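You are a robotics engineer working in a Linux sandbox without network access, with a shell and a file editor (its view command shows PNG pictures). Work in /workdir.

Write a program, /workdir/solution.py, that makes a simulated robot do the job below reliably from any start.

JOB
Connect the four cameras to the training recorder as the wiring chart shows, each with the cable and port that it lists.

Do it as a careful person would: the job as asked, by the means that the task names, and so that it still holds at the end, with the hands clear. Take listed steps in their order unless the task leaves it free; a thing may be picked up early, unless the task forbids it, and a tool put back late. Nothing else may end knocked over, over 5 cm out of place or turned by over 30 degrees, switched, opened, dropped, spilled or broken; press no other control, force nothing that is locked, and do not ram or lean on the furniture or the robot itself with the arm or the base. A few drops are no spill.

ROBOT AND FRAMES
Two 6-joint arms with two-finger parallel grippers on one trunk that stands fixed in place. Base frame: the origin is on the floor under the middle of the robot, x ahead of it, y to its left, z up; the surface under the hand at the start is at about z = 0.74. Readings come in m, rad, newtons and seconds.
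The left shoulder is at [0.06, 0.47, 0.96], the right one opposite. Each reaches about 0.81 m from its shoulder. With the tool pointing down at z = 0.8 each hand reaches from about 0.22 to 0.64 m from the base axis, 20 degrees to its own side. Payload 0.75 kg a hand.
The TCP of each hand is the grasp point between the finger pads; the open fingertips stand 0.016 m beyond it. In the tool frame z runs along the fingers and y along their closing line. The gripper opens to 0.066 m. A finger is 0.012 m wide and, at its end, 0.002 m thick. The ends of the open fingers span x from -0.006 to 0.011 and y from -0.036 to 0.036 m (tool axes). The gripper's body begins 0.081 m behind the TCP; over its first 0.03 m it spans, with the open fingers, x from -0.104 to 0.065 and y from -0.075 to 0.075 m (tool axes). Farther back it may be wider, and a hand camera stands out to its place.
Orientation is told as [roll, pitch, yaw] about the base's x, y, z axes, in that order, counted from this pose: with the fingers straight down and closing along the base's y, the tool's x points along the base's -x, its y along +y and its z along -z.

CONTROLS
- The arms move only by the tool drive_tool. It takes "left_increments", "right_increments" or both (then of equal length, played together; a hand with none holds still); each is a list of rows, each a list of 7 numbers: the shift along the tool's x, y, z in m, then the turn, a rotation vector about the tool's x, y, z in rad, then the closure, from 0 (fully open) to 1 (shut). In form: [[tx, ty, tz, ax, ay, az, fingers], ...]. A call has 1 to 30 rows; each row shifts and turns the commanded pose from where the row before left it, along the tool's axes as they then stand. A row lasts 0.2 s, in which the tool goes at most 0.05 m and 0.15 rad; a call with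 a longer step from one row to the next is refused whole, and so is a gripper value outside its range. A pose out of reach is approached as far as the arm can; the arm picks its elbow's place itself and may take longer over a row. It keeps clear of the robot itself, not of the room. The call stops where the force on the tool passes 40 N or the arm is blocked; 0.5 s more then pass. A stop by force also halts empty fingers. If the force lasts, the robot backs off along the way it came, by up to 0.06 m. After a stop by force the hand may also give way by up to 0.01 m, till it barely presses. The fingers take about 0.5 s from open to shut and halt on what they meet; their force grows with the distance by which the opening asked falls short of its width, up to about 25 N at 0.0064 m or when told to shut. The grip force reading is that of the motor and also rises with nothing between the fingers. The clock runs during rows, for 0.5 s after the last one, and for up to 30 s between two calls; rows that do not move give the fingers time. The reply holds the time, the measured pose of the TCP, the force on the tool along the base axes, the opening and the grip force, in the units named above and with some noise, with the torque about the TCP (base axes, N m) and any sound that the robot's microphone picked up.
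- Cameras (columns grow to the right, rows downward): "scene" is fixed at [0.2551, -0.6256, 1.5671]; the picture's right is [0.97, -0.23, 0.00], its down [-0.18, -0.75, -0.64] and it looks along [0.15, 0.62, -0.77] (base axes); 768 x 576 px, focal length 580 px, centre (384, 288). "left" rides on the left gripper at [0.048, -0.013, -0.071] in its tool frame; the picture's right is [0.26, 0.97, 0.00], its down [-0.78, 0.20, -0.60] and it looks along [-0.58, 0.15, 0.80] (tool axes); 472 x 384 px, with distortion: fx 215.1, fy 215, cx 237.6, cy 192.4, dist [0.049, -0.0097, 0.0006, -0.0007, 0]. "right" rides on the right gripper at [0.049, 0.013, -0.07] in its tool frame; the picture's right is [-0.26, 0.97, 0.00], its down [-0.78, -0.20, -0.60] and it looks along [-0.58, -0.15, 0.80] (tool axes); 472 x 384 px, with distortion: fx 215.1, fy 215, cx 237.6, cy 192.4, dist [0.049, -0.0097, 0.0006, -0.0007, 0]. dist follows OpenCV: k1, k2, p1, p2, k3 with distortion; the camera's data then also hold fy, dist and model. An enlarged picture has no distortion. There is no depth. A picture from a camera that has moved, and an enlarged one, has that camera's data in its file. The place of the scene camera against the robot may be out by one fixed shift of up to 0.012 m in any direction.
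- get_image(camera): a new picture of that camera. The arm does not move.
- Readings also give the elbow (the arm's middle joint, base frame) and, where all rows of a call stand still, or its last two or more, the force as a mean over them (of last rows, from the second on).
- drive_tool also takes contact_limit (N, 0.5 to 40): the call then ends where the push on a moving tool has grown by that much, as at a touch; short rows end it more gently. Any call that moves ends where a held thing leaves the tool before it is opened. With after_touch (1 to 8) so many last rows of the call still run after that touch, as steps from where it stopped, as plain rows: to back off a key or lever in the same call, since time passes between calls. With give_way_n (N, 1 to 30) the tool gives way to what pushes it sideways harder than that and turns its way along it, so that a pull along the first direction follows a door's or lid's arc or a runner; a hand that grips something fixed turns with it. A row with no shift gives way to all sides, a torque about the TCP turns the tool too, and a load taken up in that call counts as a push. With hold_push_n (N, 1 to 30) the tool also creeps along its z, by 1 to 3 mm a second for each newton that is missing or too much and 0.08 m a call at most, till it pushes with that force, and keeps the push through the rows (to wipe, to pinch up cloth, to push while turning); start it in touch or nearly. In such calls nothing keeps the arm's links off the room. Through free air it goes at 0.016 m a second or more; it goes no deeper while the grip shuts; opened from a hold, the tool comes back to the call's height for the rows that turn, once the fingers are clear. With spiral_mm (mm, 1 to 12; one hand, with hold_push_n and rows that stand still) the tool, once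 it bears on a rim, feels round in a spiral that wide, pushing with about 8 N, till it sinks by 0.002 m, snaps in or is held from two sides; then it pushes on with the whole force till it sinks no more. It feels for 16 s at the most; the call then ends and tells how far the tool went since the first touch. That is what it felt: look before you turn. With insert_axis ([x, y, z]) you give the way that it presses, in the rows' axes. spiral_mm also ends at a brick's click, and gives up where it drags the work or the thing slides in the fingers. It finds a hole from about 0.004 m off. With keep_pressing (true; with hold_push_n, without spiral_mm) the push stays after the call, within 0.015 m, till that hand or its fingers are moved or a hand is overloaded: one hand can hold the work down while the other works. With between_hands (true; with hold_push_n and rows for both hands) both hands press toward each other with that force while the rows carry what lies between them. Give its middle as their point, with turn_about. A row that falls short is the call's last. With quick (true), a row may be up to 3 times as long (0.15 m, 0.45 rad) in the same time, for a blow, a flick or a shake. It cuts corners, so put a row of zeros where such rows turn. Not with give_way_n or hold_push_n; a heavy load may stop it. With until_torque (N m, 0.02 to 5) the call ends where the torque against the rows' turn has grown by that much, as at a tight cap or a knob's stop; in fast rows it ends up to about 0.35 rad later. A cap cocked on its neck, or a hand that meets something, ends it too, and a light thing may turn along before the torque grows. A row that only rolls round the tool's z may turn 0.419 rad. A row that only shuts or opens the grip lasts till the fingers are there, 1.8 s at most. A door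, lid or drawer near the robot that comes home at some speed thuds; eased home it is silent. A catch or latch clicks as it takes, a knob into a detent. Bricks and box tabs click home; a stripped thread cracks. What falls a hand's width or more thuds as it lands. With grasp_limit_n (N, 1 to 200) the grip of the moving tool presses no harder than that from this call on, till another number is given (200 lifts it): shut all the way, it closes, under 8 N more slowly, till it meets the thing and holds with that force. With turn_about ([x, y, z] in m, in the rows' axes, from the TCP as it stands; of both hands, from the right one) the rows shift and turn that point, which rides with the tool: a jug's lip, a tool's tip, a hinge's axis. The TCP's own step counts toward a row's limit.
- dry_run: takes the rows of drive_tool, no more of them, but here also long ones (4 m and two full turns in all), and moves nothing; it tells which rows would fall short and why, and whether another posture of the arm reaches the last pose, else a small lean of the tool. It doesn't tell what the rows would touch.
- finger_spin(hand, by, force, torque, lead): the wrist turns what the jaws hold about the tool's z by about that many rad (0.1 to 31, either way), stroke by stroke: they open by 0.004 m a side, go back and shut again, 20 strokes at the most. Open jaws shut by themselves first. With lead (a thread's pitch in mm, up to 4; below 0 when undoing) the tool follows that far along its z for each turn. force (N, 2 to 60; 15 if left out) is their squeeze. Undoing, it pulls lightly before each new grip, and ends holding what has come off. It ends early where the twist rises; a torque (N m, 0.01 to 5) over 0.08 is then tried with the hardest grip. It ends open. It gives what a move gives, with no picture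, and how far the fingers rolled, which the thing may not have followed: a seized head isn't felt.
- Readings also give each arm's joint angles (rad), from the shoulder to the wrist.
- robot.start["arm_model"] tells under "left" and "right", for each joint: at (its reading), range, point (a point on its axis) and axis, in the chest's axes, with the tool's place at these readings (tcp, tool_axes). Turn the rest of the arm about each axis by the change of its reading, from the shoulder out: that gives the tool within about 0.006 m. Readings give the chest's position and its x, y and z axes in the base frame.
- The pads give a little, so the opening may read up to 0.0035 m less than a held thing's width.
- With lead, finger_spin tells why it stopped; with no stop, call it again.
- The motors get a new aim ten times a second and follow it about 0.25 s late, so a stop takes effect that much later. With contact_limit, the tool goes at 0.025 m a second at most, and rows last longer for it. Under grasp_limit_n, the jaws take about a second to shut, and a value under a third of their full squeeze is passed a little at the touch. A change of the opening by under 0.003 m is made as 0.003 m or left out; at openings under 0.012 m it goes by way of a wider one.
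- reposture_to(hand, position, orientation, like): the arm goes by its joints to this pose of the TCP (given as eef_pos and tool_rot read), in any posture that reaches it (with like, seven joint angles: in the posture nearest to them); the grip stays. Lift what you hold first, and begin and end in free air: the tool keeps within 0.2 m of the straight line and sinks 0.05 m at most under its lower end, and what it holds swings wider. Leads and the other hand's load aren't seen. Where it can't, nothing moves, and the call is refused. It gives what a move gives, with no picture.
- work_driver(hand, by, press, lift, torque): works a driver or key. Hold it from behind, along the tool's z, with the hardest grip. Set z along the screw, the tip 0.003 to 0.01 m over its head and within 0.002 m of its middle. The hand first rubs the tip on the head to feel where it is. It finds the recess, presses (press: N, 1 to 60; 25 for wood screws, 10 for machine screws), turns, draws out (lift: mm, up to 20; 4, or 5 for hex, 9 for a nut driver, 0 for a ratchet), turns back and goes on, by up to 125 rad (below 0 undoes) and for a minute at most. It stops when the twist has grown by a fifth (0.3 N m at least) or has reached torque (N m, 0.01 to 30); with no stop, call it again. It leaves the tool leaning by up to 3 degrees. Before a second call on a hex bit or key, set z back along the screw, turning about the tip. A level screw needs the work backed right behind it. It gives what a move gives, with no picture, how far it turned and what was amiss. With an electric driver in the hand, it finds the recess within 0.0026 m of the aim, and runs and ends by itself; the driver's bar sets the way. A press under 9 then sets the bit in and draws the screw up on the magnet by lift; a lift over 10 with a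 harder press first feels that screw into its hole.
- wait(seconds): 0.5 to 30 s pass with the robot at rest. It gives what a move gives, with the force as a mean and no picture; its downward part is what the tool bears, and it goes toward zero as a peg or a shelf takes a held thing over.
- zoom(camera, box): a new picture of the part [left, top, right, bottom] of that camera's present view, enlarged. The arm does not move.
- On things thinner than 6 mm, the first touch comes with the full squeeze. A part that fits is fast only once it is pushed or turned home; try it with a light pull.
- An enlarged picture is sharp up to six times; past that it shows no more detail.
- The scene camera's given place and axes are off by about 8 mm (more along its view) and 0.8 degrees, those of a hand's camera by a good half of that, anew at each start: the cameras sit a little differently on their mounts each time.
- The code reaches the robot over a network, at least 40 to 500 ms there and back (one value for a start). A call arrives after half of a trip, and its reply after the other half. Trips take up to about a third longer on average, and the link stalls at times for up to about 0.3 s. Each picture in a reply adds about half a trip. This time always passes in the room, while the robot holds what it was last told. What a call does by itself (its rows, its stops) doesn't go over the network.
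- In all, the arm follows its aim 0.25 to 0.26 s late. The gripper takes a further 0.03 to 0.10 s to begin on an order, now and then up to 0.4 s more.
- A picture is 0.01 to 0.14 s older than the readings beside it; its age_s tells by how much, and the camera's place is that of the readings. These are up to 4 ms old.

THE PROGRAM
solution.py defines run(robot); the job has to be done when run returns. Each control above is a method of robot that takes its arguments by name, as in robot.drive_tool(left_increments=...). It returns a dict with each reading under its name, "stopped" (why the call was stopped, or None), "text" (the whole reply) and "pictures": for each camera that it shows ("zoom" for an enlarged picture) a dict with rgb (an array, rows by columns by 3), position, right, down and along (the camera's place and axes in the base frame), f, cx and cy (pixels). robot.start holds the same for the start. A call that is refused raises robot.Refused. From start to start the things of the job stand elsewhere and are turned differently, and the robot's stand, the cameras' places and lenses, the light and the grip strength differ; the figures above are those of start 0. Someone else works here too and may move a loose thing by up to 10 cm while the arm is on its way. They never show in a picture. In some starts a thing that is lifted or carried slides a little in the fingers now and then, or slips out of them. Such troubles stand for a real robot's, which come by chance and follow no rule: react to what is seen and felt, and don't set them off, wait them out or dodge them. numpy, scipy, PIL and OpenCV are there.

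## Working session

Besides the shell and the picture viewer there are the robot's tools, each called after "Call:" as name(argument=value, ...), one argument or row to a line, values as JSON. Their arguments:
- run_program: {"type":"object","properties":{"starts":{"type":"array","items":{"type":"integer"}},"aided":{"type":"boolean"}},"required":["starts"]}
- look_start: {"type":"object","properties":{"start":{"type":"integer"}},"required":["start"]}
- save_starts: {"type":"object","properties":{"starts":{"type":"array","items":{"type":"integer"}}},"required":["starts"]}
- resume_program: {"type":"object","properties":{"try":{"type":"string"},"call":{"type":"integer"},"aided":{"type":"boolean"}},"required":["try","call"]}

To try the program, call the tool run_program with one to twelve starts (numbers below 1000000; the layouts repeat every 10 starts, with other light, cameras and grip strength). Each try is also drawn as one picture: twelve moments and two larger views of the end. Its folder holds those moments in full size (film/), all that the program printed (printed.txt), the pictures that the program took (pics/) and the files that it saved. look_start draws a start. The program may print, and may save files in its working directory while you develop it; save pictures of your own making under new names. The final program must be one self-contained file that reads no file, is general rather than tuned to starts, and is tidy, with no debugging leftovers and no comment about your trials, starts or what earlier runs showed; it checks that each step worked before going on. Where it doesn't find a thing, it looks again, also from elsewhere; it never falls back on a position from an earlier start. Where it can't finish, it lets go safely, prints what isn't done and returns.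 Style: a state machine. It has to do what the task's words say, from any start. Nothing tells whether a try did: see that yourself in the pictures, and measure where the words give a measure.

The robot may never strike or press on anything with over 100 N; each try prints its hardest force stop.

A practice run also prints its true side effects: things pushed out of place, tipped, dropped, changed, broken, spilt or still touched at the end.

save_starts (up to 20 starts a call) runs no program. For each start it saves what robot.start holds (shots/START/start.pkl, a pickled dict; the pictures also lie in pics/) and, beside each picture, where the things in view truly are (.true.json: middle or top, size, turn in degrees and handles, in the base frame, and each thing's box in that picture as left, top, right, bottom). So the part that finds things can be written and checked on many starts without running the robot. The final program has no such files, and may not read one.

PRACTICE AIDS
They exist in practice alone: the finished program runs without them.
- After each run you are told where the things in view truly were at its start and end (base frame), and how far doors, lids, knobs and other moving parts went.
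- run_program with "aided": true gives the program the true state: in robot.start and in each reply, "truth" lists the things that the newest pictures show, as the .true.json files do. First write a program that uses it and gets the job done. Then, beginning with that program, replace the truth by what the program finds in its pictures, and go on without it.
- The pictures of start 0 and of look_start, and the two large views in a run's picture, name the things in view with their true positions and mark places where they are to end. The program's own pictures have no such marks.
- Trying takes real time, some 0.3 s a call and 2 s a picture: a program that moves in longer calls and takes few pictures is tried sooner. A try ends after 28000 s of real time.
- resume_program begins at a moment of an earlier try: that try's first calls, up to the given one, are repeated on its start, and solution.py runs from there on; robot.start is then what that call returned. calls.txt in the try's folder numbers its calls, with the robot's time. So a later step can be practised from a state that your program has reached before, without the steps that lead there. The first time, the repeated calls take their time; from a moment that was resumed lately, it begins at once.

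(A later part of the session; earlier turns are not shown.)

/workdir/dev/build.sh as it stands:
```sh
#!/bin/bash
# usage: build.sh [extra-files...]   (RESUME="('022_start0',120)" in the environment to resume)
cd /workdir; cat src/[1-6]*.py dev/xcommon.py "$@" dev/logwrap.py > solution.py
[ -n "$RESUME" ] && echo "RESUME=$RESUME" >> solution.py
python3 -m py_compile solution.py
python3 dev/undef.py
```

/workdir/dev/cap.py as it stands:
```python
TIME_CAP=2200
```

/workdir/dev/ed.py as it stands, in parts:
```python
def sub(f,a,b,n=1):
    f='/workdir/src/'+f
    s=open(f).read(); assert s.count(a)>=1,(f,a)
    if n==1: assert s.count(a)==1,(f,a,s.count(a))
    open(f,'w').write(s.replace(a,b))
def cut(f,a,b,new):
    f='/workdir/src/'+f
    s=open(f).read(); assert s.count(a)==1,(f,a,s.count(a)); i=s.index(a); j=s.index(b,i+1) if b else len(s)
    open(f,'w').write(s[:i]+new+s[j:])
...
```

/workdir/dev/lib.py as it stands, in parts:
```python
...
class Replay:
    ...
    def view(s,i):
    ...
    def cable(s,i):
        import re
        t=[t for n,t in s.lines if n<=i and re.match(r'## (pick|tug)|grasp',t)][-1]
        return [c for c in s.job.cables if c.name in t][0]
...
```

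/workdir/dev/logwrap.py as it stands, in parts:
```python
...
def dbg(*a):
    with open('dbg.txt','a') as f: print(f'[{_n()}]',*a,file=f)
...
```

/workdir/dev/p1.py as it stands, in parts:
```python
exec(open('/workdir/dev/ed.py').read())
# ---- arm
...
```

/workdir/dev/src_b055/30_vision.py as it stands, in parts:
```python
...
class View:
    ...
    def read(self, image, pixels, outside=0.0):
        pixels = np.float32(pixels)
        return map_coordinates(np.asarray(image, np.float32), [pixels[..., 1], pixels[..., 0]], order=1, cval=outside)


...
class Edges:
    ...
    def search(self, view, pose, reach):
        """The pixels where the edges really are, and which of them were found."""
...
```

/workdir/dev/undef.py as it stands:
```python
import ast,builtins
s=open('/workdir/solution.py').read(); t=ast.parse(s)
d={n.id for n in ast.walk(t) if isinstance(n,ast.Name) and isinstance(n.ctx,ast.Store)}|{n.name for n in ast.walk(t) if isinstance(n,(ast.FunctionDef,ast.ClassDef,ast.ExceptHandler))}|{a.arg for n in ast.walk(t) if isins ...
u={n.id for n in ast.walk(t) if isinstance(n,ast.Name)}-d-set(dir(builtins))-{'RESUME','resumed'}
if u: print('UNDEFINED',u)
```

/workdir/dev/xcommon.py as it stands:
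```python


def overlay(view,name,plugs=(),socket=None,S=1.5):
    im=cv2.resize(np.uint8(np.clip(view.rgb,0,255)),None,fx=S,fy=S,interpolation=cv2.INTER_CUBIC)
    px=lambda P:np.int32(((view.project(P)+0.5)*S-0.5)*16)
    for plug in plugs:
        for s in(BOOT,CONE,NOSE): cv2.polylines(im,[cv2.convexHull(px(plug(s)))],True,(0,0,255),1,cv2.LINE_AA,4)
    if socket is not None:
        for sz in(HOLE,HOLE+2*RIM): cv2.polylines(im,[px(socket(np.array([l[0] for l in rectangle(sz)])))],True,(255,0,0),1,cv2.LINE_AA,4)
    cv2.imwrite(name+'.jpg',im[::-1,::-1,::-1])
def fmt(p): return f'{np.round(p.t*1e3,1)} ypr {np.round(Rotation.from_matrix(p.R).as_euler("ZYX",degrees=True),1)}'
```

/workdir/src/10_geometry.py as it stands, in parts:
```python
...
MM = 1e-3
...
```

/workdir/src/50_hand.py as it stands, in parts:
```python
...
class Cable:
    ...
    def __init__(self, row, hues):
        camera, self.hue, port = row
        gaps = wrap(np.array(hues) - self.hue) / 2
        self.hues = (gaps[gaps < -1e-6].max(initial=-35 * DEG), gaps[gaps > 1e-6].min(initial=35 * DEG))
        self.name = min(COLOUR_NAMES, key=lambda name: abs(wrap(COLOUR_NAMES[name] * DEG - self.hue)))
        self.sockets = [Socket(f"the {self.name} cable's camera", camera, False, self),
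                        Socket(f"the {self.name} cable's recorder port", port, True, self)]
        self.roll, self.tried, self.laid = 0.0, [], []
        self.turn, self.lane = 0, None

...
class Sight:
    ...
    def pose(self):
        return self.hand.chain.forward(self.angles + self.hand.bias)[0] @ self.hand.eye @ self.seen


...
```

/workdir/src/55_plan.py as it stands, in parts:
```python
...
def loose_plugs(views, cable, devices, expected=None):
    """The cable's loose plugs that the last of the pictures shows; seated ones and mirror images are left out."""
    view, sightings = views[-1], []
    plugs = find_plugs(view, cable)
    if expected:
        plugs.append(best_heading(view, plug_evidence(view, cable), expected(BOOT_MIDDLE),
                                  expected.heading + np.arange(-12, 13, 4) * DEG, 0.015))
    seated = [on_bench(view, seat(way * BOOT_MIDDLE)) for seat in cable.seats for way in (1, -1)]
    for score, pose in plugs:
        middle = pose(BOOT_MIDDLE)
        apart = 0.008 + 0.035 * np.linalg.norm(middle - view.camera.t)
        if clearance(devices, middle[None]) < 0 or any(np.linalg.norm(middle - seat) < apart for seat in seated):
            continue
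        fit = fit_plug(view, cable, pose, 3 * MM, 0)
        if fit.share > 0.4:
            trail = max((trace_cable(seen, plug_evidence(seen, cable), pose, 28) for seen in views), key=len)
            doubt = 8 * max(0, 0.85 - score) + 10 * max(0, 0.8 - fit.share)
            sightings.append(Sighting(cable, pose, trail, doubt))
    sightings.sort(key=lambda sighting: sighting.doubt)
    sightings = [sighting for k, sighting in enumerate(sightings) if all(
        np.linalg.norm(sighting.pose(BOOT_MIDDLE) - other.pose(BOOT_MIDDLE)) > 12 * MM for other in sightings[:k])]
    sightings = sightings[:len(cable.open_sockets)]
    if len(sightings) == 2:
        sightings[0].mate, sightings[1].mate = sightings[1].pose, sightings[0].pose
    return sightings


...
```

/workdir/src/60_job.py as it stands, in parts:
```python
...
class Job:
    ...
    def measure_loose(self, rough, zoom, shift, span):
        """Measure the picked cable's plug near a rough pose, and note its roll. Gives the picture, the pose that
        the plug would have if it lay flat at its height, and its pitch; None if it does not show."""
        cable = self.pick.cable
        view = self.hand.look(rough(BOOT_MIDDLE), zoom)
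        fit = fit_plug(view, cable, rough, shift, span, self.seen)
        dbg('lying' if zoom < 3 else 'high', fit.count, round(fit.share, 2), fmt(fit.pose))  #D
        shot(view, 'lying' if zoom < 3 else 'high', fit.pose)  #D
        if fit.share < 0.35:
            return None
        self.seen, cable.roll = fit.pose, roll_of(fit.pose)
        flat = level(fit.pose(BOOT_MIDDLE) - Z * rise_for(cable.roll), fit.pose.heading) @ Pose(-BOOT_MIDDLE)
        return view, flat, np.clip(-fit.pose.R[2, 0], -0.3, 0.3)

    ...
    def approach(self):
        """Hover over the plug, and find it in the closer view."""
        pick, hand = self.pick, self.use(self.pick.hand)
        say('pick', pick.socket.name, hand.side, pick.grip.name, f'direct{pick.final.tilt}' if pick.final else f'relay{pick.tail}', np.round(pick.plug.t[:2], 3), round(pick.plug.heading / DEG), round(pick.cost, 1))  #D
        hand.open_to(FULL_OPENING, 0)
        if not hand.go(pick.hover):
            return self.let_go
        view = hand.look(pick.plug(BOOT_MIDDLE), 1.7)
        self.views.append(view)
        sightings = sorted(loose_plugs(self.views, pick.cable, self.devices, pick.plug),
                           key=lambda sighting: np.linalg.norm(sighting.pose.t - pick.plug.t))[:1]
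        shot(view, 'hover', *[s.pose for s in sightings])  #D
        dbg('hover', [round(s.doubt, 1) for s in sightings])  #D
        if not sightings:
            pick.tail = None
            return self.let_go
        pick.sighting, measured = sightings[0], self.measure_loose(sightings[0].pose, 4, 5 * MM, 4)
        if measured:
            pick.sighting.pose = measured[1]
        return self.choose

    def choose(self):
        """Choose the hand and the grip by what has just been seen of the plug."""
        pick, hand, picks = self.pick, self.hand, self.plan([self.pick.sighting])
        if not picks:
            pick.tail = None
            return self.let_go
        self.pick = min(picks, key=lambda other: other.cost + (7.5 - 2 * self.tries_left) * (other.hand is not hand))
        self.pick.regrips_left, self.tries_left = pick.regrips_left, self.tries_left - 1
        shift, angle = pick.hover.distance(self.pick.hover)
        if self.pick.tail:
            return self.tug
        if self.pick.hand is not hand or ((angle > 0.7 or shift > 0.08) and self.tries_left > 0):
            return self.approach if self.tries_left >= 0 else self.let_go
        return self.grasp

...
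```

View /tmp/m.png

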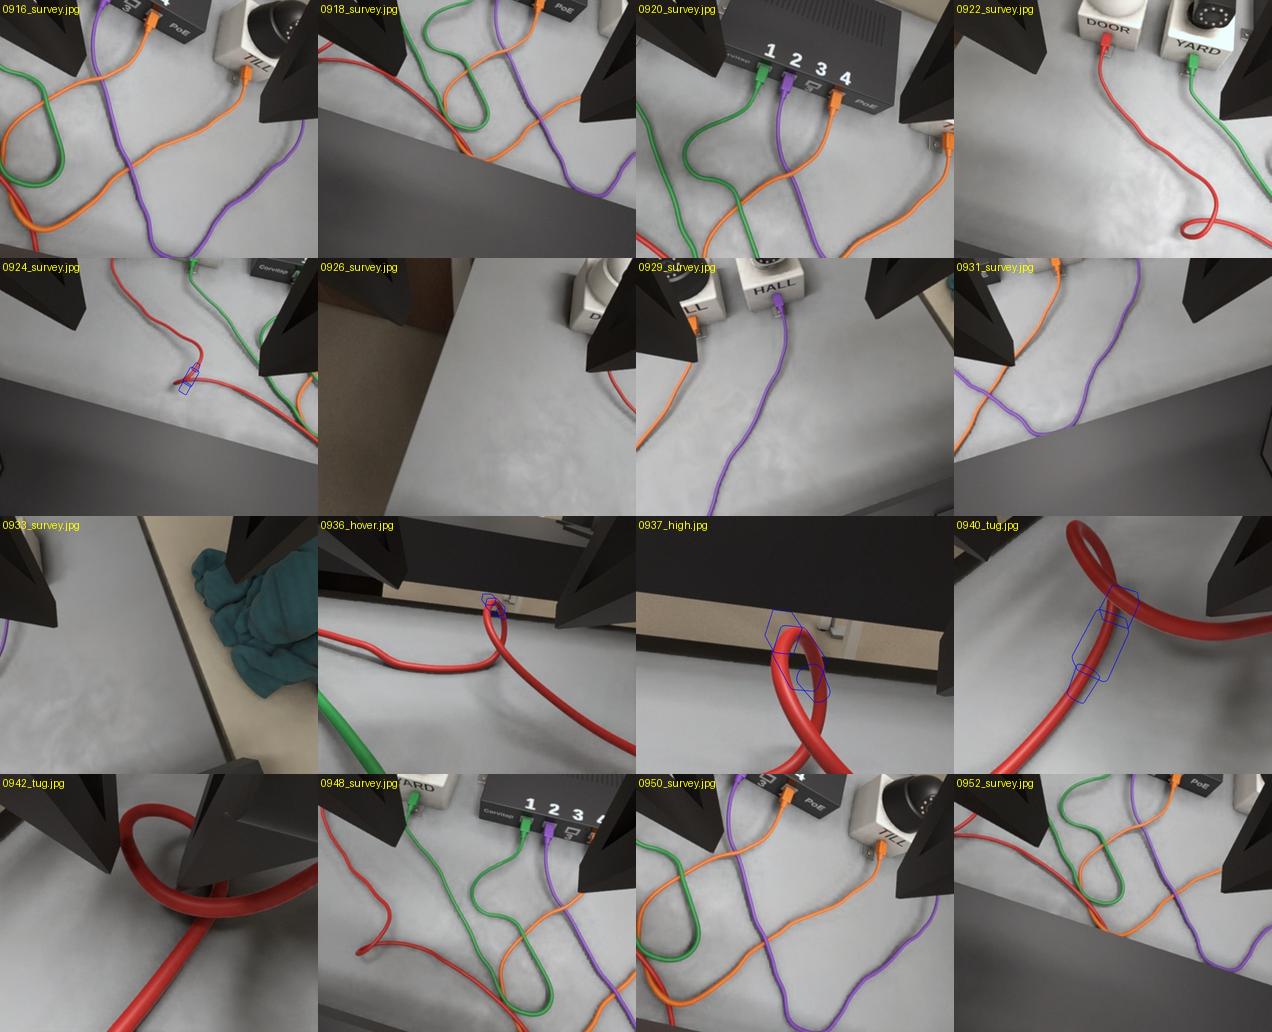

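```bash
cd /workdir; cat > dev/doubts.py <<'E'
import glob,re
rows=[]
for d in sorted(glob.glob('runs/0[45]*')):
    try: L=[l.strip() for l in open(d+'/dbg.txt')]
    except: continue
    for i,l in enumerate(L):
        m=re.match(r'\[(\d+)\] hover \[([\d.]+)\]',l)
        if not m: continue
        doubt=float(m[2]); h=re.match(r'\[\d+\] high (\d+) ([\d.]+)',L[i+1]) if i+1<len(L) else None
        share=float(h[2]) if h else -1
        if doubt<3 and share>0.45: continue
        out=[]
        for k in L[i+1:]:
            if '-- survey' in k: break
            for pat,f in ((r'\] width ([\d.]+)','w{}'),(r'tug width ([\d.]+)','tw{}'),(r'held \d+ ([\d.]+)','h{}'),(r'## (home|pick|tug)','{}'),(r'lying \d+ ([\d.]+)','l{}')):
                mm=re.search(pat,k)
                if mm: out.append(f.format(mm[1]))
        rows.append((doubt,share,d[5:],m[1],' '.join(out[:7])))
for r in sorted(rows): print(*r)
E
python3 dev/doubts.py | cut -c1-120
```

```text
2.3 0.35 050_start143 1211 l0.0
2.8 0.32 055_start169 1311 
2.8 0.35 055_start169 1369 pick
3.3 0.42 050_start159 870 l0.96 l0.95 l0.89 w0.0128 h0.89 h0.92 home
3.4 0.44 055_start179 1078 pick pick l1.0 l0.98 w0.0129 h0.6 h0.99
3.4 0.83 046_start133 558 l0.39 l0.0
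3.5 0.5 055_start169 1295 
3.6 0.34 051_start149 305 tug tw0.0027
3.6 0.73 051_start149 570 l0.83 l0.93 w0.0129 h0.49 h0.53 h0.66 h0.67
3.7 0.32 050_start143 978 l0.16
3.7 0.32 055_start179 990 l0.32
3.7 0.39 055_start179 987 pick l0.32
3.8 0.31 055_start169 1364 pick pick
3.8 0.34 055_start169 1291 pick
3.8 0.39 055_start162 418 tug tw0.0012
3.9 0.37 046_start133 664 pick
4.0 0.25 050_start143 562 pick pick
4.0 0.35 050_start143 1065 l0.0
4.0 0.88 050_start143 596 l0.83 l0.88 w0.0
4.1 0.23 055_start169 971 pick
4.1 0.36 055_start169 726 tug
4.2 0.25 050_start143 528 pick pick
4.2 0.34 050_start143 1036 l0.31
4.3 0.3 050_start143 1007 l0.34
4.3 0.32 055_start169 1058 tug
4.3 0.46 050_start143 705 pick
4.4 0.28 055_start179 973 l0.35
4.4 0.37 055_start179 984 pick pick l0.32
4.5 0.32 046_start133 693 pick pick l0.0
4.7 0.22 055_start169 1025 pick
4.7 0.29 055_start169 1221 pick tug
5.0 0.33 055_start169 1128 pick l0.0
5.2 0.27 055_start169 1225 tug
5.2 0.35 055_start169 942 pick
5.3 0.29 058_start179 974 tug
5.3 0.31 058_start179 936 tug
5.6 0.29 058_start179 971 pick tug
5.6 0.32 050_start143 734 pick tug
5.6 0.34 050_start159 848 l0.27
5.6 0.36 050_start159 859 l0.24
5.6 0.38 055_start169 1307 pick
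5.6 0.42 055_start169 1054 pick tug
5.8 0.43 046_start133 697 pick l0.0
6.1 0.36 055_start169 1124 pick pick l0.0
6.4 0.36 050_start143 737 tug
6.7 0.26 050_start143 941 pick pick l0.32
6.7 0.34 046_start133 547 l0.0
```

```bash
cd /workdir; cp -r src dev/src_b058; cat > /tmp/e.py <<'E'
exec(open('/workdir/dev/ed.py').read())
sub(H,"self.roll, self.tried, self.laid = 0.0, [], []","self.roll, self.tried, self.laid, self.mirages = 0.0, [], [], []")
sub(P,"""            doubt = 8 * max(0, 0.85 - score) + 10 * max(0, 0.8 - fit.share)
""","""            doubt = 8 * max(0, 0.85 - score) + 10 * max(0, 0.8 - fit.share)
            doubt *= 1 + 3 * sum(np.linalg.norm(place - pose.t) < 0.06 for place in cable.mirages)
""")
sub(J,"        if fit.share < 0.35:\n","        if fit.share < 0.4:\n")
cut(J,"        if not sightings:\n            pick.tail = None","    def choose(self):","""        measured = sightings and self.measure_loose(sightings[0].pose, 4, 5 * MM, 4)
        if not measured:
            pick.cable.mirages.append(pick.origin)
            return self.let_go
        pick.sighting = sightings[0]
        pick.sighting.pose = measured[1]
        return self.choose

""")
sub(J,'''"""Hover over the plug, and find it in the closer view."""''','''"""Hover over the plug, and find it in the closer view; a curl of cable can look like one from afar."""''')
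E
python3 /tmp/e.py; cat dev/ed.py; grep -n "def approach" -A26 src/60_job.py | cut -c1-170
```

```text
def sub(f,a,b,n=1):
    f='/workdir/src/'+f
    s=open(f).read(); assert s.count(a)>=1,(f,a)
    if n==1: assert s.count(a)==1,(f,a,s.count(a))
    open(f,'w').write(s.replace(a,b))
def cut(f,a,b,new):
    f='/workdir/src/'+f
    s=open(f).read(); assert s.count(a)==1,(f,a,s.count(a)); i=s.index(a); j=s.index(b,i+1) if b else len(s)
    open(f,'w').write(s[:i]+new+s[j:])
A,V,M,H,P,J='20_arm.py','30_vision.py','40_models.py','50_hand.py','55_plan.py','60_job.py'
341:    def approach(self):
342-        """Hover over the plug, and find it in the closer view; a curl of cable can look like one from afar."""
343-        pick, hand = self.pick, self.use(self.pick.hand)
344-        say('pick', pick.socket.name, hand.side, pick.grip.name, f'direct{pick.final.tilt}' if pick.final else f'relay{pick.tail}', np.round(pick.plug.t[:2], 3), roun
345-        hand.open_to(FULL_OPENING, 0)
346-        if not hand.go(pick.hover):
347-            return self.let_go
348-        view = hand.look(pick.plug(BOOT_MIDDLE), 1.7)
349-        self.views.append(view)
350-        sightings = sorted(loose_plugs(self.views, pick.cable, self.devices, pick.plug),
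351-                           key=lambda sighting: np.linalg.norm(sighting.pose.t - pick.plug.t))[:1]
352-        shot(view, 'hover', *[s.pose for s in sightings])  #D
353-        dbg('hover', [round(s.doubt, 1) for s in sightings])  #D
354-        measured = sightings and self.measure_loose(sightings[0].pose, 4, 5 * MM, 4)
355-        if not measured:
356-            pick.cable.mirages.append(pick.origin)
357-            return self.let_go
358-        pick.sighting = sightings[0]
359-        pick.sighting.pose = measured[1]
360-        return self.choose
361-
362-    def choose(self):
363-        """Choose the hand and the grip by what has just been seen of the plug."""
364-        pick, hand, picks = self.pick, self.hand, self.plan([self.pick.sighting])
365-        if not picks:
366-            pick.tail = None
367-            return self.let_go
```

```bash
cd /workdir; echo "TIME_CAP=4500" > dev/cap.py; dev/build.sh dev/cap.py; grep -c RESUME solution.py; tail -3 solution.py
```

```text
2
                checkpoint(job,state); state=state()
        else: _run(r)
    finally: _pk.dump((r.start,r.log,r.snaps),open('log.pkl','wb'))
```

Call:
run_program(
  starts=[180,181,182,183,184,185,186,187,188,189,199,193],
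)

```text
start 180: the program ran to its end; ended at 777 s after 493 calls; force stops 0; side effects: none; picture: runs/059_start180/film.png
truly, at the start (base frame, m): red network cable middle [0.344, 0.314, 0.743]; red plug middle [0.255, 0.158, 0.745], turned 163.0 degrees; red plug middle [0.3, 0.13, 0.745], turned 163.0 degrees; green network cable middle [0.372, -0.231, 0.743]; green plug middle [0.349, -0.048, 0.745], turned -2.0 degrees; green plug middle [0.397, -0.049, 0.745], turned -2.0 degrees; orange network cable middle [0.412, 0.3, 0.745]; orange plug middle [0.391, 0.109, 0.745], turned 179.0 degrees; orange plug middle [0.431, 0.128, 0.745], turned 174.0 degrees; purple network cable middle [0.288, -0.235, 0.743]; purple plug middle [0.254, -0.055, 0.745], turned 4.0 degrees; purple plug middle [0.302, -0.051, 0.745], turned 4.0 degrees
truly, at the end (base frame, m): red network cable middle [0.304, 0.137, 0.754]; red plug middle [0.457, -0.058, 0.772], turned -90.0 degrees; red plug middle [0.457, 0.33, 0.772], turned -89.0 degrees; green network cable middle [0.279, 0.111, 0.751]; green plug middle [0.457, 0.195, 0.772], turned -90.0 degrees; green plug middle [0.457, 0.014, 0.772], turned -90.0 degrees; orange network cable middle [0.279, -0.182, 0.753]; orange plug middle [0.457, -0.275, 0.772], turned -90.0 degrees; orange plug middle [0.457, -0.094, 0.772], turned -90.0 degrees; purple network cable middle [0.303, -0.217, 0.754]; purple plug middle [0.457, -0.022, 0.772], turned -90.0 degrees; purple plug middle [0.457, -0.41, 0.772], turned -90.0 degrees

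start 181: the program ran to its end; ended at 2959 s after 1575 calls; force stops 0; side effects: none; picture: runs/059_start181/film.png
truly, at the start (base frame, m): red network cable middle [0.252, 0.33, 0.743]; red plug middle [0.213, 0.15, 0.745], turned 175.0 degrees; red plug middle [0.26, 0.146, 0.745], turned 175.0 degrees; green network cable middle [0.324, -0.177, 0.744]; green plug middle [0.292, 0.003, 0.745], turned 5.0 degrees; green plug middle [0.34, 0.008, 0.745], turned 2.0 degrees; orange network cable middle [0.307, 0.268, 0.743]; orange plug middle [0.305, 0.084, 0.745], turned -146.0 degrees; orange plug middle [0.345, 0.11, 0.745], turned -146.0 degrees; purple network cable middle [0.266, -0.307, 0.744]; purple plug middle [0.208, -0.122, 0.745], turned 12.0 degrees; purple plug middle [0.242, -0.141, 0.745], turned 23.0 degrees
truly, at the end (base frame, m): red network cable middle [0.325, 0.187, 0.755]; red plug middle [0.457, -0.008, 0.772], turned -90.0 degrees; red plug middle [0.457, 0.38, 0.772], turned -89.0 degrees; green network cable middle [0.394, 0.089, 0.762]; green plug middle [0.457, 0.244, 0.772], turned -88.0 degrees; green plug middle [0.457, 0.064, 0.772], turned -90.0 degrees; orange network cable middle [0.322, -0.065, 0.75]; orange plug middle [0.457, -0.225, 0.772], turned -91.0 degrees; orange plug middle [0.456, -0.043, 0.772], turned -92.0 degrees; purple network cable middle [0.356, -0.12, 0.758]; purple plug middle [0.457, 0.028, 0.772], turned 90.0 degrees; purple plug middle [0.457, -0.36, 0.772], turned -90.0 degrees; teal t-shirt middle [0.321, -0.736, 0.786], its own corners (two of the hem, then the upper outer ends) [[0.364, -0.638, 0.742], [0.345, -0.67, 0.741], [0.281, -0.64, 0.771], [0.296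, -0.64, 0.744]], the middle of its top edge [0.3, -0.795, 0.819], 12% lying open

start 182: the program ran to its end; ended at 1092 s after 656 calls; force stops 0; side effects: none; picture: runs/059_start182/film.png
truly, at the start (base frame, m): red network cable middle [0.287, 0.318, 0.743]; red plug middle [0.202, 0.155, 0.745], turned 160.0 degrees; red plug middle [0.247, 0.139, 0.745], turned 160.0 degrees; green network cable middle [0.392, -0.261, 0.745]; green plug middle [0.335, -0.089, 0.745], turned 15.0 degrees; green plug middle [0.381, -0.077, 0.745], turned 15.0 degrees; orange network cable middle [0.422, 0.315, 0.745]; orange plug middle [0.409, 0.171, 0.753], turned 142.0 degrees; orange plug middle [0.411, 0.126, 0.746], turned 153.0 degrees; purple network cable middle [0.323, -0.303, 0.743]; purple plug middle [0.206, -0.161, 0.745], turned 32.0 degrees; purple plug middle [0.246, -0.135, 0.745], turned 32.0 degrees
truly, at the end (base frame, m): red network cable middle [0.304, 0.186, 0.754]; red plug middle [0.457, -0.008, 0.772], turned -91.0 degrees; red plug middle [0.457, 0.38, 0.772], turned -89.0 degrees; green network cable middle [0.279, 0.143, 0.752]; green plug middle [0.457, 0.245, 0.772], turned -89.0 degrees; green plug middle [0.457, 0.064, 0.772], turned -88.0 degrees; orange network cable middle [0.3, -0.115, 0.76]; orange plug middle [0.457, -0.225, 0.772], turned -91.0 degrees; orange plug middle [0.457, -0.044, 0.772], turned 91.0 degrees; purple network cable middle [0.304, -0.173, 0.755]; purple plug middle [0.457, 0.028, 0.772], turned -89.0 degrees; purple plug middle [0.457, -0.36, 0.772], turned -91.0 degrees
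Not done: the orange cable may still lean on the stand.

start 183: the program ran to its end; ended at 1059 s after 682 calls; force stops 0; side effects: none; picture: runs/059_start183/film.png
truly, at the start (base frame, m): red network cable middle [0.259, 0.229, 0.744]; red plug middle [0.221, 0.047, 0.745], turned 176.0 degrees; red plug middle [0.269, 0.046, 0.745], turned 177.0 degrees; green network cable middle [0.324, -0.207, 0.744]; green plug middle [0.359, -0.03, 0.745], turned -15.0 degrees; green plug middle [0.395, -0.035, 0.745], turned -19.0 degrees; orange network cable middle [0.335, 0.279, 0.744]; orange plug middle [0.394, 0.105, 0.745], turned -156.0 degrees; orange plug middle [0.437, 0.125, 0.745], turned -153.0 degrees; purple network cable middle [0.236, -0.256, 0.744]; purple plug middle [0.196, -0.071, 0.745], turned 8.0 degrees; purple plug middle [0.241, -0.078, 0.745], turned 7.0 degrees
truly, at the end (base frame, m): red network cable middle [0.304, 0.186, 0.752]; red plug middle [0.457, -0.008, 0.772], turned -91.0 degrees; red plug middle [0.457, 0.38, 0.772], turned -89.0 degrees; green network cable middle [0.307, 0.081, 0.754]; green plug middle [0.457, 0.245, 0.772], turned -89.0 degrees; green plug middle [0.457, 0.064, 0.772], turned -89.0 degrees; orange network cable middle [0.317, -0.06, 0.753]; orange plug middle [0.457, -0.225, 0.772], turned -91.0 degrees; orange plug middle [0.457, -0.044, 0.772], turned -91.0 degrees; purple network cable middle [0.314, -0.158, 0.752]; purple plug middle [0.457, 0.028, 0.772], turned -92.0 degrees; purple plug middle [0.457, -0.36, 0.772], turned -91.0 degrees; teal t-shirt middle [0.321, -0.736, 0.786], its own corners (two of the hem, then the upper outer ends) [[0.364, -0.638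, 0.742], [0.345, -0.67, 0.741], [0.281, -0.64, 0.771], [0.296, -0.64, 0.744]], the middle of its top edge [0.3, -0.795, 0.819], 12% lying open

start 184: the program ran to its end; ended at 2012 s after 1324 calls; force stops 1, the hardest at 40 N; side effects: none; picture: runs/059_start184/film.png
truly, at the start (base frame, m): red network cable middle [0.333, 0.235, 0.743]; red plug middle [0.247, 0.072, 0.745], turned 160.0 degrees; red plug middle [0.292, 0.055, 0.745], turned 160.0 degrees; green network cable middle [0.375, -0.237, 0.744]; green plug middle [0.406, -0.057, 0.745], turned -16.0 degrees; green plug middle [0.454, -0.069, 0.745], turned -18.0 degrees; orange network cable middle [0.483, 0.288, 0.805]; orange plug middle [0.391, 0.163, 0.746], turned 162.0 degrees; orange plug middle [0.436, 0.148, 0.746], turned 161.0 degrees; purple network cable middle [0.281, -0.269, 0.744]; purple plug middle [0.239, -0.085, 0.745], turned 7.0 degrees; purple plug middle [0.283, -0.091, 0.745], turned 5.0 degrees
truly, at the end (base frame, m): red network cable middle [0.385, 0.155, 0.757]; red plug middle [0.457, 0.042, 0.772], turned -88.0 degrees; red plug middle [0.457, 0.43, 0.772], turned -88.0 degrees; green network cable middle [0.356, 0.094, 0.755]; green plug middle [0.457, 0.295, 0.772], turned -88.0 degrees; green plug middle [0.457, 0.114, 0.772], turned -88.0 degrees; orange network cable middle [0.363, -0.016, 0.779]; orange plug middle [0.457, -0.174, 0.772], turned 88.0 degrees; orange plug middle [0.457, 0.006, 0.772], turned -90.0 degrees; purple network cable middle [0.351, -0.111, 0.754]; purple plug middle [0.456, 0.078, 0.772], turned -88.0 degrees; purple plug middle [0.457, -0.309, 0.772], turned -92.0 degrees; teal t-shirt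 middle [0.321, -0.686, 0.786], its own corners (two of the hem, then the upper outer ends) [[0.364, -0.588, 0.742], [0.346, -0.62, 0.741], [0.281, -0.589, 0.771], [0.296, -0.59, 0.744]], the middle of its top edge [0.3, -0.745, 0.819], 12% lying open

start 185: the program ran to its end; ended at 748 s after 508 calls; force stops 0; side effects: none; picture: runs/059_start185/film.png
truly, at the start (base frame, m): red network cable middle [0.364, 0.34, 0.743]; red plug middle [0.297, 0.169, 0.745], turned 166.0 degrees; red plug middle [0.344, 0.157, 0.745], turned 166.0 degrees; green network cable middle [0.455, -0.222, 0.743]; green plug middle [0.439, -0.039, 0.745], turned -3.0 degrees; green plug middle [0.487, -0.041, 0.745], turned -3.0 degrees; orange network cable middle [0.447, 0.273, 0.743]; orange plug middle [0.401, 0.094, 0.745], turned 173.0 degrees; orange plug middle [0.448, 0.088, 0.745], turned 173.0 degrees; purple network cable middle [0.325, -0.27, 0.743]; purple plug middle [0.35, -0.088, 0.745], turned -16.0 degrees; purple plug middle [0.397, -0.101, 0.745], turned -16.0 degrees
truly, at the end (base frame, m): red network cable middle [0.354, 0.187, 0.754]; red plug middle [0.507, -0.008, 0.772], turned -90.0 degrees; red plug middle [0.507, 0.38, 0.772], turned -89.0 degrees; green network cable middle [0.329, 0.161, 0.751]; green plug middle [0.507, 0.245, 0.772], turned -90.0 degrees; green plug middle [0.507, 0.064, 0.772], turned -91.0 degrees; orange network cable middle [0.329, -0.129, 0.753]; orange plug middle [0.506, -0.225, 0.772], turned -91.0 degrees; orange plug middle [0.507, -0.044, 0.772], turned -90.0 degrees; purple network cable middle [0.353, -0.168, 0.754]; purple plug middle [0.507, 0.028, 0.772], turned -89.0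 degrees; purple plug middle [0.507, -0.36, 0.772], turned -90.0 degrees

start 186: the program ran to its end; ended at 802 s after 541 calls; force stops 2, the hardest at 50 N; side effects: none; picture: runs/059_start186/film.png
truly, at the start (base frame, m): red network cable middle [0.382, 0.337, 0.743]; red plug middle [0.28, 0.184, 0.745], turned 154.0 degrees; red plug middle [0.323, 0.163, 0.745], turned 154.0 degrees; green network cable middle [0.448, -0.232, 0.743]; green plug middle [0.385, -0.072, 0.745], turned 33.0 degrees; green plug middle [0.425, -0.046, 0.745], turned 33.0 degrees; orange network cable middle [0.317, 0.252, 0.746]; orange plug middle [0.392, 0.085, 0.745], turned -147.0 degrees; orange plug middle [0.432, 0.111, 0.745], turned -147.0 degrees; purple network cable middle [0.271, -0.175, 0.743]; purple plug middle [0.306, 0.006, 0.745], turned -18.0 degrees; purple plug middle [0.351, -0.009, 0.745], turned -18.0 degrees
truly, at the end (base frame, m): red network cable middle [0.355, 0.187, 0.752]; red plug middle [0.507, -0.008, 0.772], turned -91.0 degrees; red plug middle [0.507, 0.38, 0.772], turned -89.0 degrees; green network cable middle [0.339, 0.169, 0.753]; green plug middle [0.506, 0.244, 0.772], turned -88.0 degrees; green plug middle [0.507, 0.064, 0.772], turned -90.0 degrees; orange network cable middle [0.329, -0.12, 0.756]; orange plug middle [0.507, -0.225, 0.772], turned -91.0 degrees; orange plug middle [0.507, -0.044, 0.772], turned -90.0 degrees; purple network cable middle [0.353, -0.167, 0.752]; purple plug middle [0.506, 0.028, 0.772], turned -90.0 degrees; purple plug middle [0.507, -0.36, 0.772], turned -91.0 degrees

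start 187: the program ran to its end; ended at 929 s after 516 calls; force stops 1, the hardest at 40 N; side effects: none; picture: runs/059_start187/film.png
truly, at the start (base frame, m): red network cable middle [0.272, 0.256, 0.743]; red plug middle [0.222, 0.079, 0.745], turned 172.0 degrees; red plug middle [0.27, 0.072, 0.745], turned 172.0 degrees; green network cable middle [0.429, -0.196, 0.743]; green plug middle [0.393, -0.043, 0.745], turned 38.0 degrees; green plug middle [0.431, -0.013, 0.745], turned 38.0 degrees; orange network cable middle [0.412, 0.297, 0.744]; orange plug middle [0.38, 0.119, 0.745], turned 175.0 degrees; orange plug middle [0.428, 0.115, 0.745], turned 175.0 degrees; purple network cable middle [0.259, -0.359, 0.743]; purple plug middle [0.232, -0.177, 0.745], turned 1.0 degrees; purple plug middle [0.28, -0.176, 0.745], turned 1.0 degrees
truly, at the end (base frame, m): red network cable middle [0.304, 0.19, 0.751]; red plug middle [0.457, 0.38, 0.772], turned -90.0 degrees; green network cable middle [0.286, 0.184, 0.754]; green plug middle [0.457, 0.245, 0.772], turned -89.0 degrees; green plug middle [0.457, 0.064, 0.772], turned -90.0 degrees; orange network cable middle [0.296, -0.089, 0.751]; orange plug middle [0.457, -0.225, 0.772], turned -90.0 degrees; orange plug middle [0.457, -0.044, 0.772], turned -92.0 degrees; purple network cable middle [0.303, -0.167, 0.754]; purple plug middle [0.457, 0.028, 0.772], turned -90.0 degrees; purple plug middle [0.457, -0.36, 0.772], turned -90.0 degrees; teal t-shirt middle [0.321, -0.736, 0.786], its own corners (two of the hem, then the upper outer ends) [[0.364, -0.638, 0.742], [0.345, -0.67, 0.741], [0.281, -0.64, 0.771], [0.296, -0.64, 0.744]], the middle of its top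 edge [0.3, -0.795, 0.819], 12% lying open

start 188: the program ran to its end; ended at 1002 s after 676 calls; force stops 0; side effects: none; picture: runs/059_start188/film.png
truly, at the start (base frame, m): red network cable middle [0.294, 0.218, 0.743]; red plug middle [0.194, 0.064, 0.745], turned 155.0 degrees; red plug middle [0.237, 0.043, 0.745], turned 155.0 degrees; green network cable middle [0.336, -0.179, 0.743]; green plug middle [0.314, 0.004, 0.745], turned -1.0 degrees; green plug middle [0.362, 0.003, 0.745], turned -1.0 degrees; orange network cable middle [0.419, 0.376, 0.744]; orange plug middle [0.373, 0.203, 0.745], turned 164.0 degrees; orange plug middle [0.419, 0.189, 0.745], turned 164.0 degrees; purple network cable middle [0.249, -0.245, 0.743]; purple plug middle [0.253, -0.061, 0.745], turned -9.0 degrees; purple plug middle [0.3, -0.068, 0.745], turned -9.0 degrees
truly, at the end (base frame, m): red network cable middle [0.303, 0.188, 0.754]; red plug middle [0.456, -0.007, 0.772], turned -92.0 degrees; red plug middle [0.457, 0.38, 0.772], turned -89.0 degrees; green network cable middle [0.279, 0.161, 0.753]; green plug middle [0.456, 0.244, 0.772], turned -88.0 degrees; green plug middle [0.457, 0.064, 0.772], turned -90.0 degrees; orange network cable middle [0.282, -0.102, 0.752]; orange plug middle [0.457, -0.224, 0.772], turned -92.0 degrees; orange plug middle [0.457, -0.044, 0.772], turned -90.0 degrees; purple network cable middle [0.306, -0.165, 0.752]; purple plug middle [0.456, 0.027, 0.773], turned -88.0 degrees; purple plug middle [0.456, -0.359, 0.772], turned -92.0 degrees

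start 189: the program ran to its end; ended at 1431 s after 959 calls; force stops 1, the hardest at 40 N; side effects: none; picture: runs/059_start189/film.png
truly, at the start (base frame, m): red network cable middle [0.222, 0.334, 0.744]; red plug middle [0.184, 0.15, 0.745], turned 177.0 degrees; red plug middle [0.227, 0.155, 0.745], turned 173.0 degrees; green network cable middle [0.388, -0.323, 0.743]; green plug middle [0.375, -0.149, 0.745], turned 12.0 degrees; green plug middle [0.422, -0.139, 0.745], turned 12.0 degrees; orange network cable middle [0.32, 0.281, 0.744]; orange plug middle [0.38, 0.107, 0.745], turned -156.0 degrees; orange plug middle [0.422, 0.128, 0.745], turned -152.0 degrees; purple network cable middle [0.282, -0.201, 0.743]; purple plug middle [0.291, -0.017, 0.745], turned -10.0 degrees; purple plug middle [0.338, -0.026, 0.745], turned -10.0 degrees
truly, at the end (base frame, m): red network cable middle [0.334, 0.173, 0.755]; red plug middle [0.456, 0.38, 0.772], turned 91.0 degrees; red plug middle [0.457, -0.008, 0.772], turned -90.0 degrees; green network cable middle [0.303, 0.216, 0.758]; green plug middle [0.457, 0.245, 0.772], turned -89.0 degrees; green plug middle [0.457, 0.064, 0.772], turned -90.0 degrees; orange network cable middle [0.357, -0.054, 0.756]; orange plug middle [0.457, -0.224, 0.772], turned -92.0 degrees; orange plug middle [0.457, -0.044, 0.772], turned -90.0 degrees; purple network cable middle [0.305, -0.172, 0.754]; purple plug middle [0.457, 0.028, 0.772], turned -89.0 degrees; purple plug middle [0.457, -0.36, 0.772], turned -91.0 degrees

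start 199: the program ran to its end; ended at 4508 s after 2998 calls; force stops 3, the hardest at 43 N; side effects: none; picture: runs/059_start199/film.png
truly, at the start (base frame, m): red network cable middle [0.222, 0.334, 0.744]; red plug middle [0.184, 0.15, 0.745], turned 177.0 degrees; red plug middle [0.227, 0.155, 0.745], turned 173.0 degrees; green network cable middle [0.388, -0.323, 0.743]; green plug middle [0.375, -0.149, 0.745], turned 12.0 degrees; green plug middle [0.422, -0.139, 0.745], turned 12.0 degrees; orange network cable middle [0.32, 0.281, 0.744]; orange plug middle [0.38, 0.107, 0.745], turned -156.0 degrees; orange plug middle [0.422, 0.128, 0.745], turned -152.0 degrees; purple network cable middle [0.282, -0.201, 0.743]; purple plug middle [0.291, -0.017, 0.745], turned -10.0 degrees; purple plug middle [0.338, -0.026, 0.745], turned -10.0 degrees
truly, at the end (base frame, m): red network cable middle [0.398, 0.007, 0.772]; red plug middle [0.456, -0.008, 0.772], turned 91.0 degrees; green network cable middle [0.283, 0.131, 0.75]; green plug middle [0.456, 0.244, 0.772], turned -88.0 degrees; green plug middle [0.457, 0.064, 0.771], turned -89.0 degrees; orange network cable middle [0.337, -0.056, 0.754]; orange plug middle [0.457, -0.224, 0.772], turned -92.0 degrees; orange plug middle [0.457, -0.045, 0.772], turned -88.0 degrees; purple network cable middle [0.308, -0.174, 0.751]; purple plug middle [0.457, 0.027, 0.772], turned -88.0 degrees; purple plug middle [0.457, -0.36, 0.772], turned -91.0 degrees; teal t-shirt middle [0.321, -0.736, 0.786], its own corners (two of the hem, then the upper outer ends) [[0.364, -0.638, 0.742], [0.345, -0.67, 0.741], [0.281, -0.64, 0.771], [0.296, -0.64, 0.744]], the middle of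 its top edge [0.3, -0.795, 0.819], 12% lying open
Not done: the red cable's camera is not connected.

start 193: the program ran to its end; ended at 1488 s after 864 calls; force stops 2, the hardest at 47 N; side effects: none; picture: runs/059_start193/film.png
truly, at the start (base frame, m): red network cable middle [0.259, 0.229, 0.744]; red plug middle [0.221, 0.047, 0.745], turned 176.0 degrees; red plug middle [0.269, 0.046, 0.745], turned 177.0 degrees; green network cable middle [0.324, -0.207, 0.744]; green plug middle [0.359, -0.03, 0.745], turned -15.0 degrees; green plug middle [0.395, -0.035, 0.745], turned -19.0 degrees; orange network cable middle [0.335, 0.279, 0.744]; orange plug middle [0.394, 0.105, 0.745], turned -156.0 degrees; orange plug middle [0.437, 0.125, 0.745], turned -153.0 degrees; purple network cable middle [0.236, -0.256, 0.744]; purple plug middle [0.196, -0.071, 0.745], turned 8.0 degrees; purple plug middle [0.241, -0.078, 0.745], turned 7.0 degrees
truly, at the end (base frame, m): red network cable middle [0.303, 0.172, 0.759]; red plug middle [0.457, 0.379, 0.772], turned -88.0 degrees; green network cable middle [0.323, 0.074, 0.754]; green plug middle [0.457, 0.244, 0.772], turned -88.0 degrees; green plug middle [0.457, 0.063, 0.772], turned -88.0 degrees; orange network cable middle [0.322, -0.068, 0.755]; orange plug middle [0.457, -0.224, 0.772], turned -92.0 degrees; orange plug middle [0.457, -0.044, 0.772], turned -91.0 degrees; purple network cable middle [0.351, -0.103, 0.767]; purple plug middle [0.457, -0.359, 0.772], turned -92.0 degrees
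```

```bash
cd /workdir; cp -r src dev/src_b059; python3 dev/brief.py 059_start199 | cut -c1-150
```

```text
== 059_start199
 order [('purple',.275,None),('orange',.367,.2361168855179547),('red',.236,None),('green',.387,None)]
73 Pc R (21,0,0) d21 [.348 -.017] 80 g l e HOME
112 Oc L (25,0,0) r [.388 .103] -64 g l >(31.-16.-75.)
136 Oc R (25,0,0) d25 [.304 -.162] -92 g l e HOME
176 Gc R (25,-15,0) r [.377 -.133] 104 g l >(37..3.)
200 Gc L (25,-15,-9) d25 [.331 .026] 80 g l e HOME
258 tug Rc L 3 (25,0,0) [.185 .135] 168. w.0036 >(35.28.105.)
279 Rc L (21,0,0) d21 [.262 .204] 152 g l >(27.30.12.)
302 Rc L (25,0,9) r [.363 .226] 8 g l >(39.36.6.)
324 tug Rc L 1 (8,0,0) [.354 .246] 16. w.0034 >(33.20.15.)
344 Rc L (21,0,44) d21 [.33 .22] 32
347 Rc L (25,0,0) r [.33 .221] 31 g l >(31.36.9.)
370 Rc L (25,0,0) r [.34 .265] 20 g l >(39.28.45.)
412 tug Rc L 3 (8,0,0) [.369 .255] 48. w.0031 >(41.10.-15.)
433 Rc L (21,15,44) d21 [.338 .124] -172
451 tug Rc L 1 (8,0,0) [.4 .163] 10. w.0034 >(27.18.105.)
472 Rc L (21,15,44) d21 [.235 .176] 72 g
478 tug Rc L 7 (8,-25,12) [.239 .176] 132. w.0036 >(27.24.9.)
500 Rc L (21,0,44) d21 [.34 .181] 4
503 Rc L (21,0,-9) r [.339 .183] 2 g l >(43.14.45.)
544 tug Rc L 1 (8,0,0) [.37 .155] 66. w.0062 >(27.18.105.)
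566 Rc L (21,30,44) d21 [.286 .168] 84 g l RG >(285.2183.7103.9) l RG >(285.5183.6103.9) l >(39.12.12.)
605 Rc L (21,30,26) d21 [.335 .114] 108
608 tug Rc L 1 (8,0,0) [.338 .117] 112. w.0031 >(31.36.45.)
628 Rc L (21,0,44) d21 [.322 .236] 24
631 tug Rc L 1 (8,0,0) [.322 .236] 36. w.0031 >(35.24.3.)
670 Rc L (21,0,44) d21 [.347 .219] 16
673 tug Rc L 3 (8,0,0) [.346 .222] 56. w.0034 >(41.36..)
711 Rc L (21,0,44) d21 [.356 .249] 8
714 tug Rc L 5 (8,0,0) [.356 .249] 64. w.0036 >(35.30.3.)
752 Rc L (21,0,44) d21 [.345 .255] 8
755 tug Rc L 7 (8,0,12) [.345 .254] 64. w.0042 >(43.-2.-9.)
793 tug Rc R 1 (25,0,-12) [.18 -.04] -151.9 w.0034 >(29.-22.-105.)
817 tug Rc R 1 (8,0,0) [.334 -.037] 92. w.0
834 Rc L (21,0,44) d21 [.309 -.053] -152
838 Rc L (21,-15,-9) d21 [.336 -.039] 53
847 Rc L (21,-42,-35) d21 [.406 -.156] 36
851 Rc R (25,0,9) r [.406 -.151] 40
855 Rc L (21,-30,-44) d21 [.405 -.148] 38 g l
876 Rc L (21,-15,-44) d21 [.413 -.162] 28 g l RG >(367.2-17.18.9) l RG >(368.-15.518.9) l >(41.18.105.)
916 Rc L (21,30,-44) d21 [.423 .144] 64
920 Rc L (21,0,-9) d21 [.426 .147] 63 g l RG >(424.7147.263.1) g l RG >(423.2135.253.8) g l e HOME
992 tug Op R 12 (8,0,-12) [.589 -.159] -12. w.0039 >(43.4.6.)
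1014 tug Op R 3 (8,0,0) [.489 -.14 ] -16. w.0036 >(41.-16.-3.)
1034 Op R (25,0,0) d25 [.422 -.155] -28 g l e HOME
1071 tug Gp R 9 (25,0,12) [.555 -.157] -4. w.0034 >(43.8.45.)
1093 Gp L (40,0,-9) d40 [.452 -.11 ] -24 g l e HOME
1136 Rp L (25,0,0) d25 [.367 .168] 112
1139 tug Rp L 5 (8,0,0) [.37 .171] -124. w.0031 >(27.10.-12.)
1168 Rp L (8,0,44) d40 [.372 .4 ] 176
1171 Rp L (32,0,0) d32 [.384 .166] 79
1189 tug Rp L 1 (8,0,0) [.324 .184] 164.
1205 Rp L (25,30,35) d25 [.371 .4 ] 176
1208 tug Rp L 15 (25,0,12) [.461 .387] 2. w.0
1243 Rp L (25,0,9) d25 [.327 .183] -144
1260 Rp L (-5,0,0) d40 [.372 .398] 180 g
1281 Rp L (-5,0,9) r [.373 .402] 172
1308 tug Rp L 3 (8,0,-12) [.327 .185] -176.
1334 tug Rp L 7 (-12,0,0) [.35 .165] -17.5
1360 tug Rp L 7 (8,0,12) [.482 .234] .
1390 tug Rp L 3 (8,0,0) [.43 .185] -8.
1416 tug Rp L 1 (8,0,0) [.425 .185] -5.8
1442 tug Rp L 5 (-12,0,0) [.335 .17 ] -17.2
1468 tug Rp L 1 (-30,0,12) [.373 .398] 156. !route
1494 tug Rp L 7 (-12,0,-12) [.327 .184] -164.
1520 tug Rp L 3 (-30,25,-12) [.374 .399] 164. w.0025 >(33.34.6.) !stop
1547 tug Rp L 18 (8,0,12) [.535 .332] .
1575 tug Rp L 5 (-12,0,0) [.335 .17 ] -174.4
1601 tug Rp L 15 (25,0,12) [.534 .333] 16.
1627 tug Rp L 18 (8,0,12) [.535 .333] .
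1655 Rp L (8,0,-44) d40 [.374 .397] 172
1682 tug Rp L 15 (25,0,12) [.534 .334] 16.
1708 tug Rp L 3 (-12,0,0) [.35 .165] -153.7
1736 tug Rp L 22 (8,0,0) [.535 .333] 8. w.0028 >(39..-75.)
1775 Rp L (21,15,-44) d21 [.337 .213] -48
1778 tug Rp L 5 (8,0,0) [.338 .217] -152.
1804 tug Rp L 7 (8,0,0) [.337 .214] -16.
1830 tug Rp L 9 (8,0,0) [.337 .214] -152.
1856 tug Rp L 12 (8,0,12) [.338 .212] -148.
1882 tug Rp L 1 (8,0,0) [.341 .212] -48. w.0034 >(43.12.-45.)
1902 tug Rp L 1 (8,0,0) [.445 .161] 8. w.0036 >(41.18.15.)
1940 Rp L (25,0,26) r [.419 .175] -4 g l >(39.30.45.)
1964 tug Rp L 1 (8,0,0) [.368 .277] -6. w.0098
1980 Rp L (25,0,9) r [.359 .313] -76 g
1999 Rp L (40,0,-26) d40 [.396 .318] -44 g l !stop give up >(33.-4.-45.) !stop
2039 Rp L (32,-15,0) d32 [.365 .303] -48 g l RG >(366.6291.4-61.3) g
2075 Rp L (40,0,0) d40 [.418 .377] 32
2078 Rp L (21,-15,-44) d21 [.419 .376] 32 g l RG >(358.2378.531.5) l e HOME
2128 Pp R (21,0,0) r [.29 -.046] 68 g l >(35.-2.15.)
2153 Pp L (25,0,0) d25 [.337 .002] 40 g l e HOME INSPECT unplugged Rc
2227 Rc L (32,54,0) d21 [.433 .063] -112
2254 tug Rc L 9 (8,0,0) [.425 .07 ] 38. w.0006
2272 tug Rc R 9 (8,0,0) [.442 -.006] 24.
2297 Rc L (21,15,9) d21 [.423 -.013] -32
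2324 tug Rc L 7 (8,0,0) [.455 .115] 39.9 w.0
2357 Rc L (21,30,9) d21 [.426 .084] -120
2384 tug Rc L 9 (8,0,0) [.45 .12] 57.5 w.0011
2417 tug Rc L 5 (8,0,0) [.44 .125] 42.5
2442 tug Rc R 12 (8,0,0) [.44 .13] 13.2 w.0034 >(31.14.105.)
2481 tug Rc L 1 (8,0,0) [.43 .07] -34.
2506 tug Rc R 12 (8,0,0) [.435 .07 ] 14.5 w.0025 >(41.16.75.)
2545 tug Rc L 1 (8,0,0) [.385 .065] 86.8 w.0028 >(39.8.6.)
2584 tug Rc L 12 (8,0,0) [.505 .085] 62.7 w.0034 >(41.18.75.)
2624 tug Rc L 7 (8,0,0) [.484 -.035] -28. w.0042 >(35.28.75.) !stop
2647 Rc L (21,42,17) d21 [.421 -.084] -160
2673 Rc L (21,0,0) d21 [.372 .131] 32
2700 tug Rc L 3 (8,0,0) [.405 .13 ] 41.2
2726 tug Rc L 7 (8,0,0) [.405 .13 ] 55.3
2752 Rc L (21,0,0) d21 [.352 .116] -164
2778 tug Rc R 12 (8,0,0) [.405 .13 ] 13.8 w.0031 >(33.14.105.)
2815 Rc L (21,-15,-9) d21 [.461 .126] 36
2842 Rc L (21,42,9) d21 [.396 .09 ] 180
2845 Rc L (21,0,0) d21 [.408 .104] 71
2849 Rc L (21,30,35) d21 [.398 .081] -117
2852 tug Rc L 7 (25,-25,36) [.522 -.168] -76.
2878 Rc L (21,42,9) d21 [.396 .091] 180
2881 Rc L (21,0,0) d21 [.41 .105] 68
2885 Rc L (21,-15,44) d21 [.396 .076] -119
2888 tug Rc L 12 (25,0,12) [.464 -.239] -72.
2915 Rc L (8,-15,0) r [.395 .091] 180
2940 Rc R (8,-30,-9) r [.423 -.082] -168
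2966 tug Rc L 1 (8,-25,-12) [.465 .125] 37.7
2993 tug Rc R 9 (25,-25,12) [.403 .006] 44.
```

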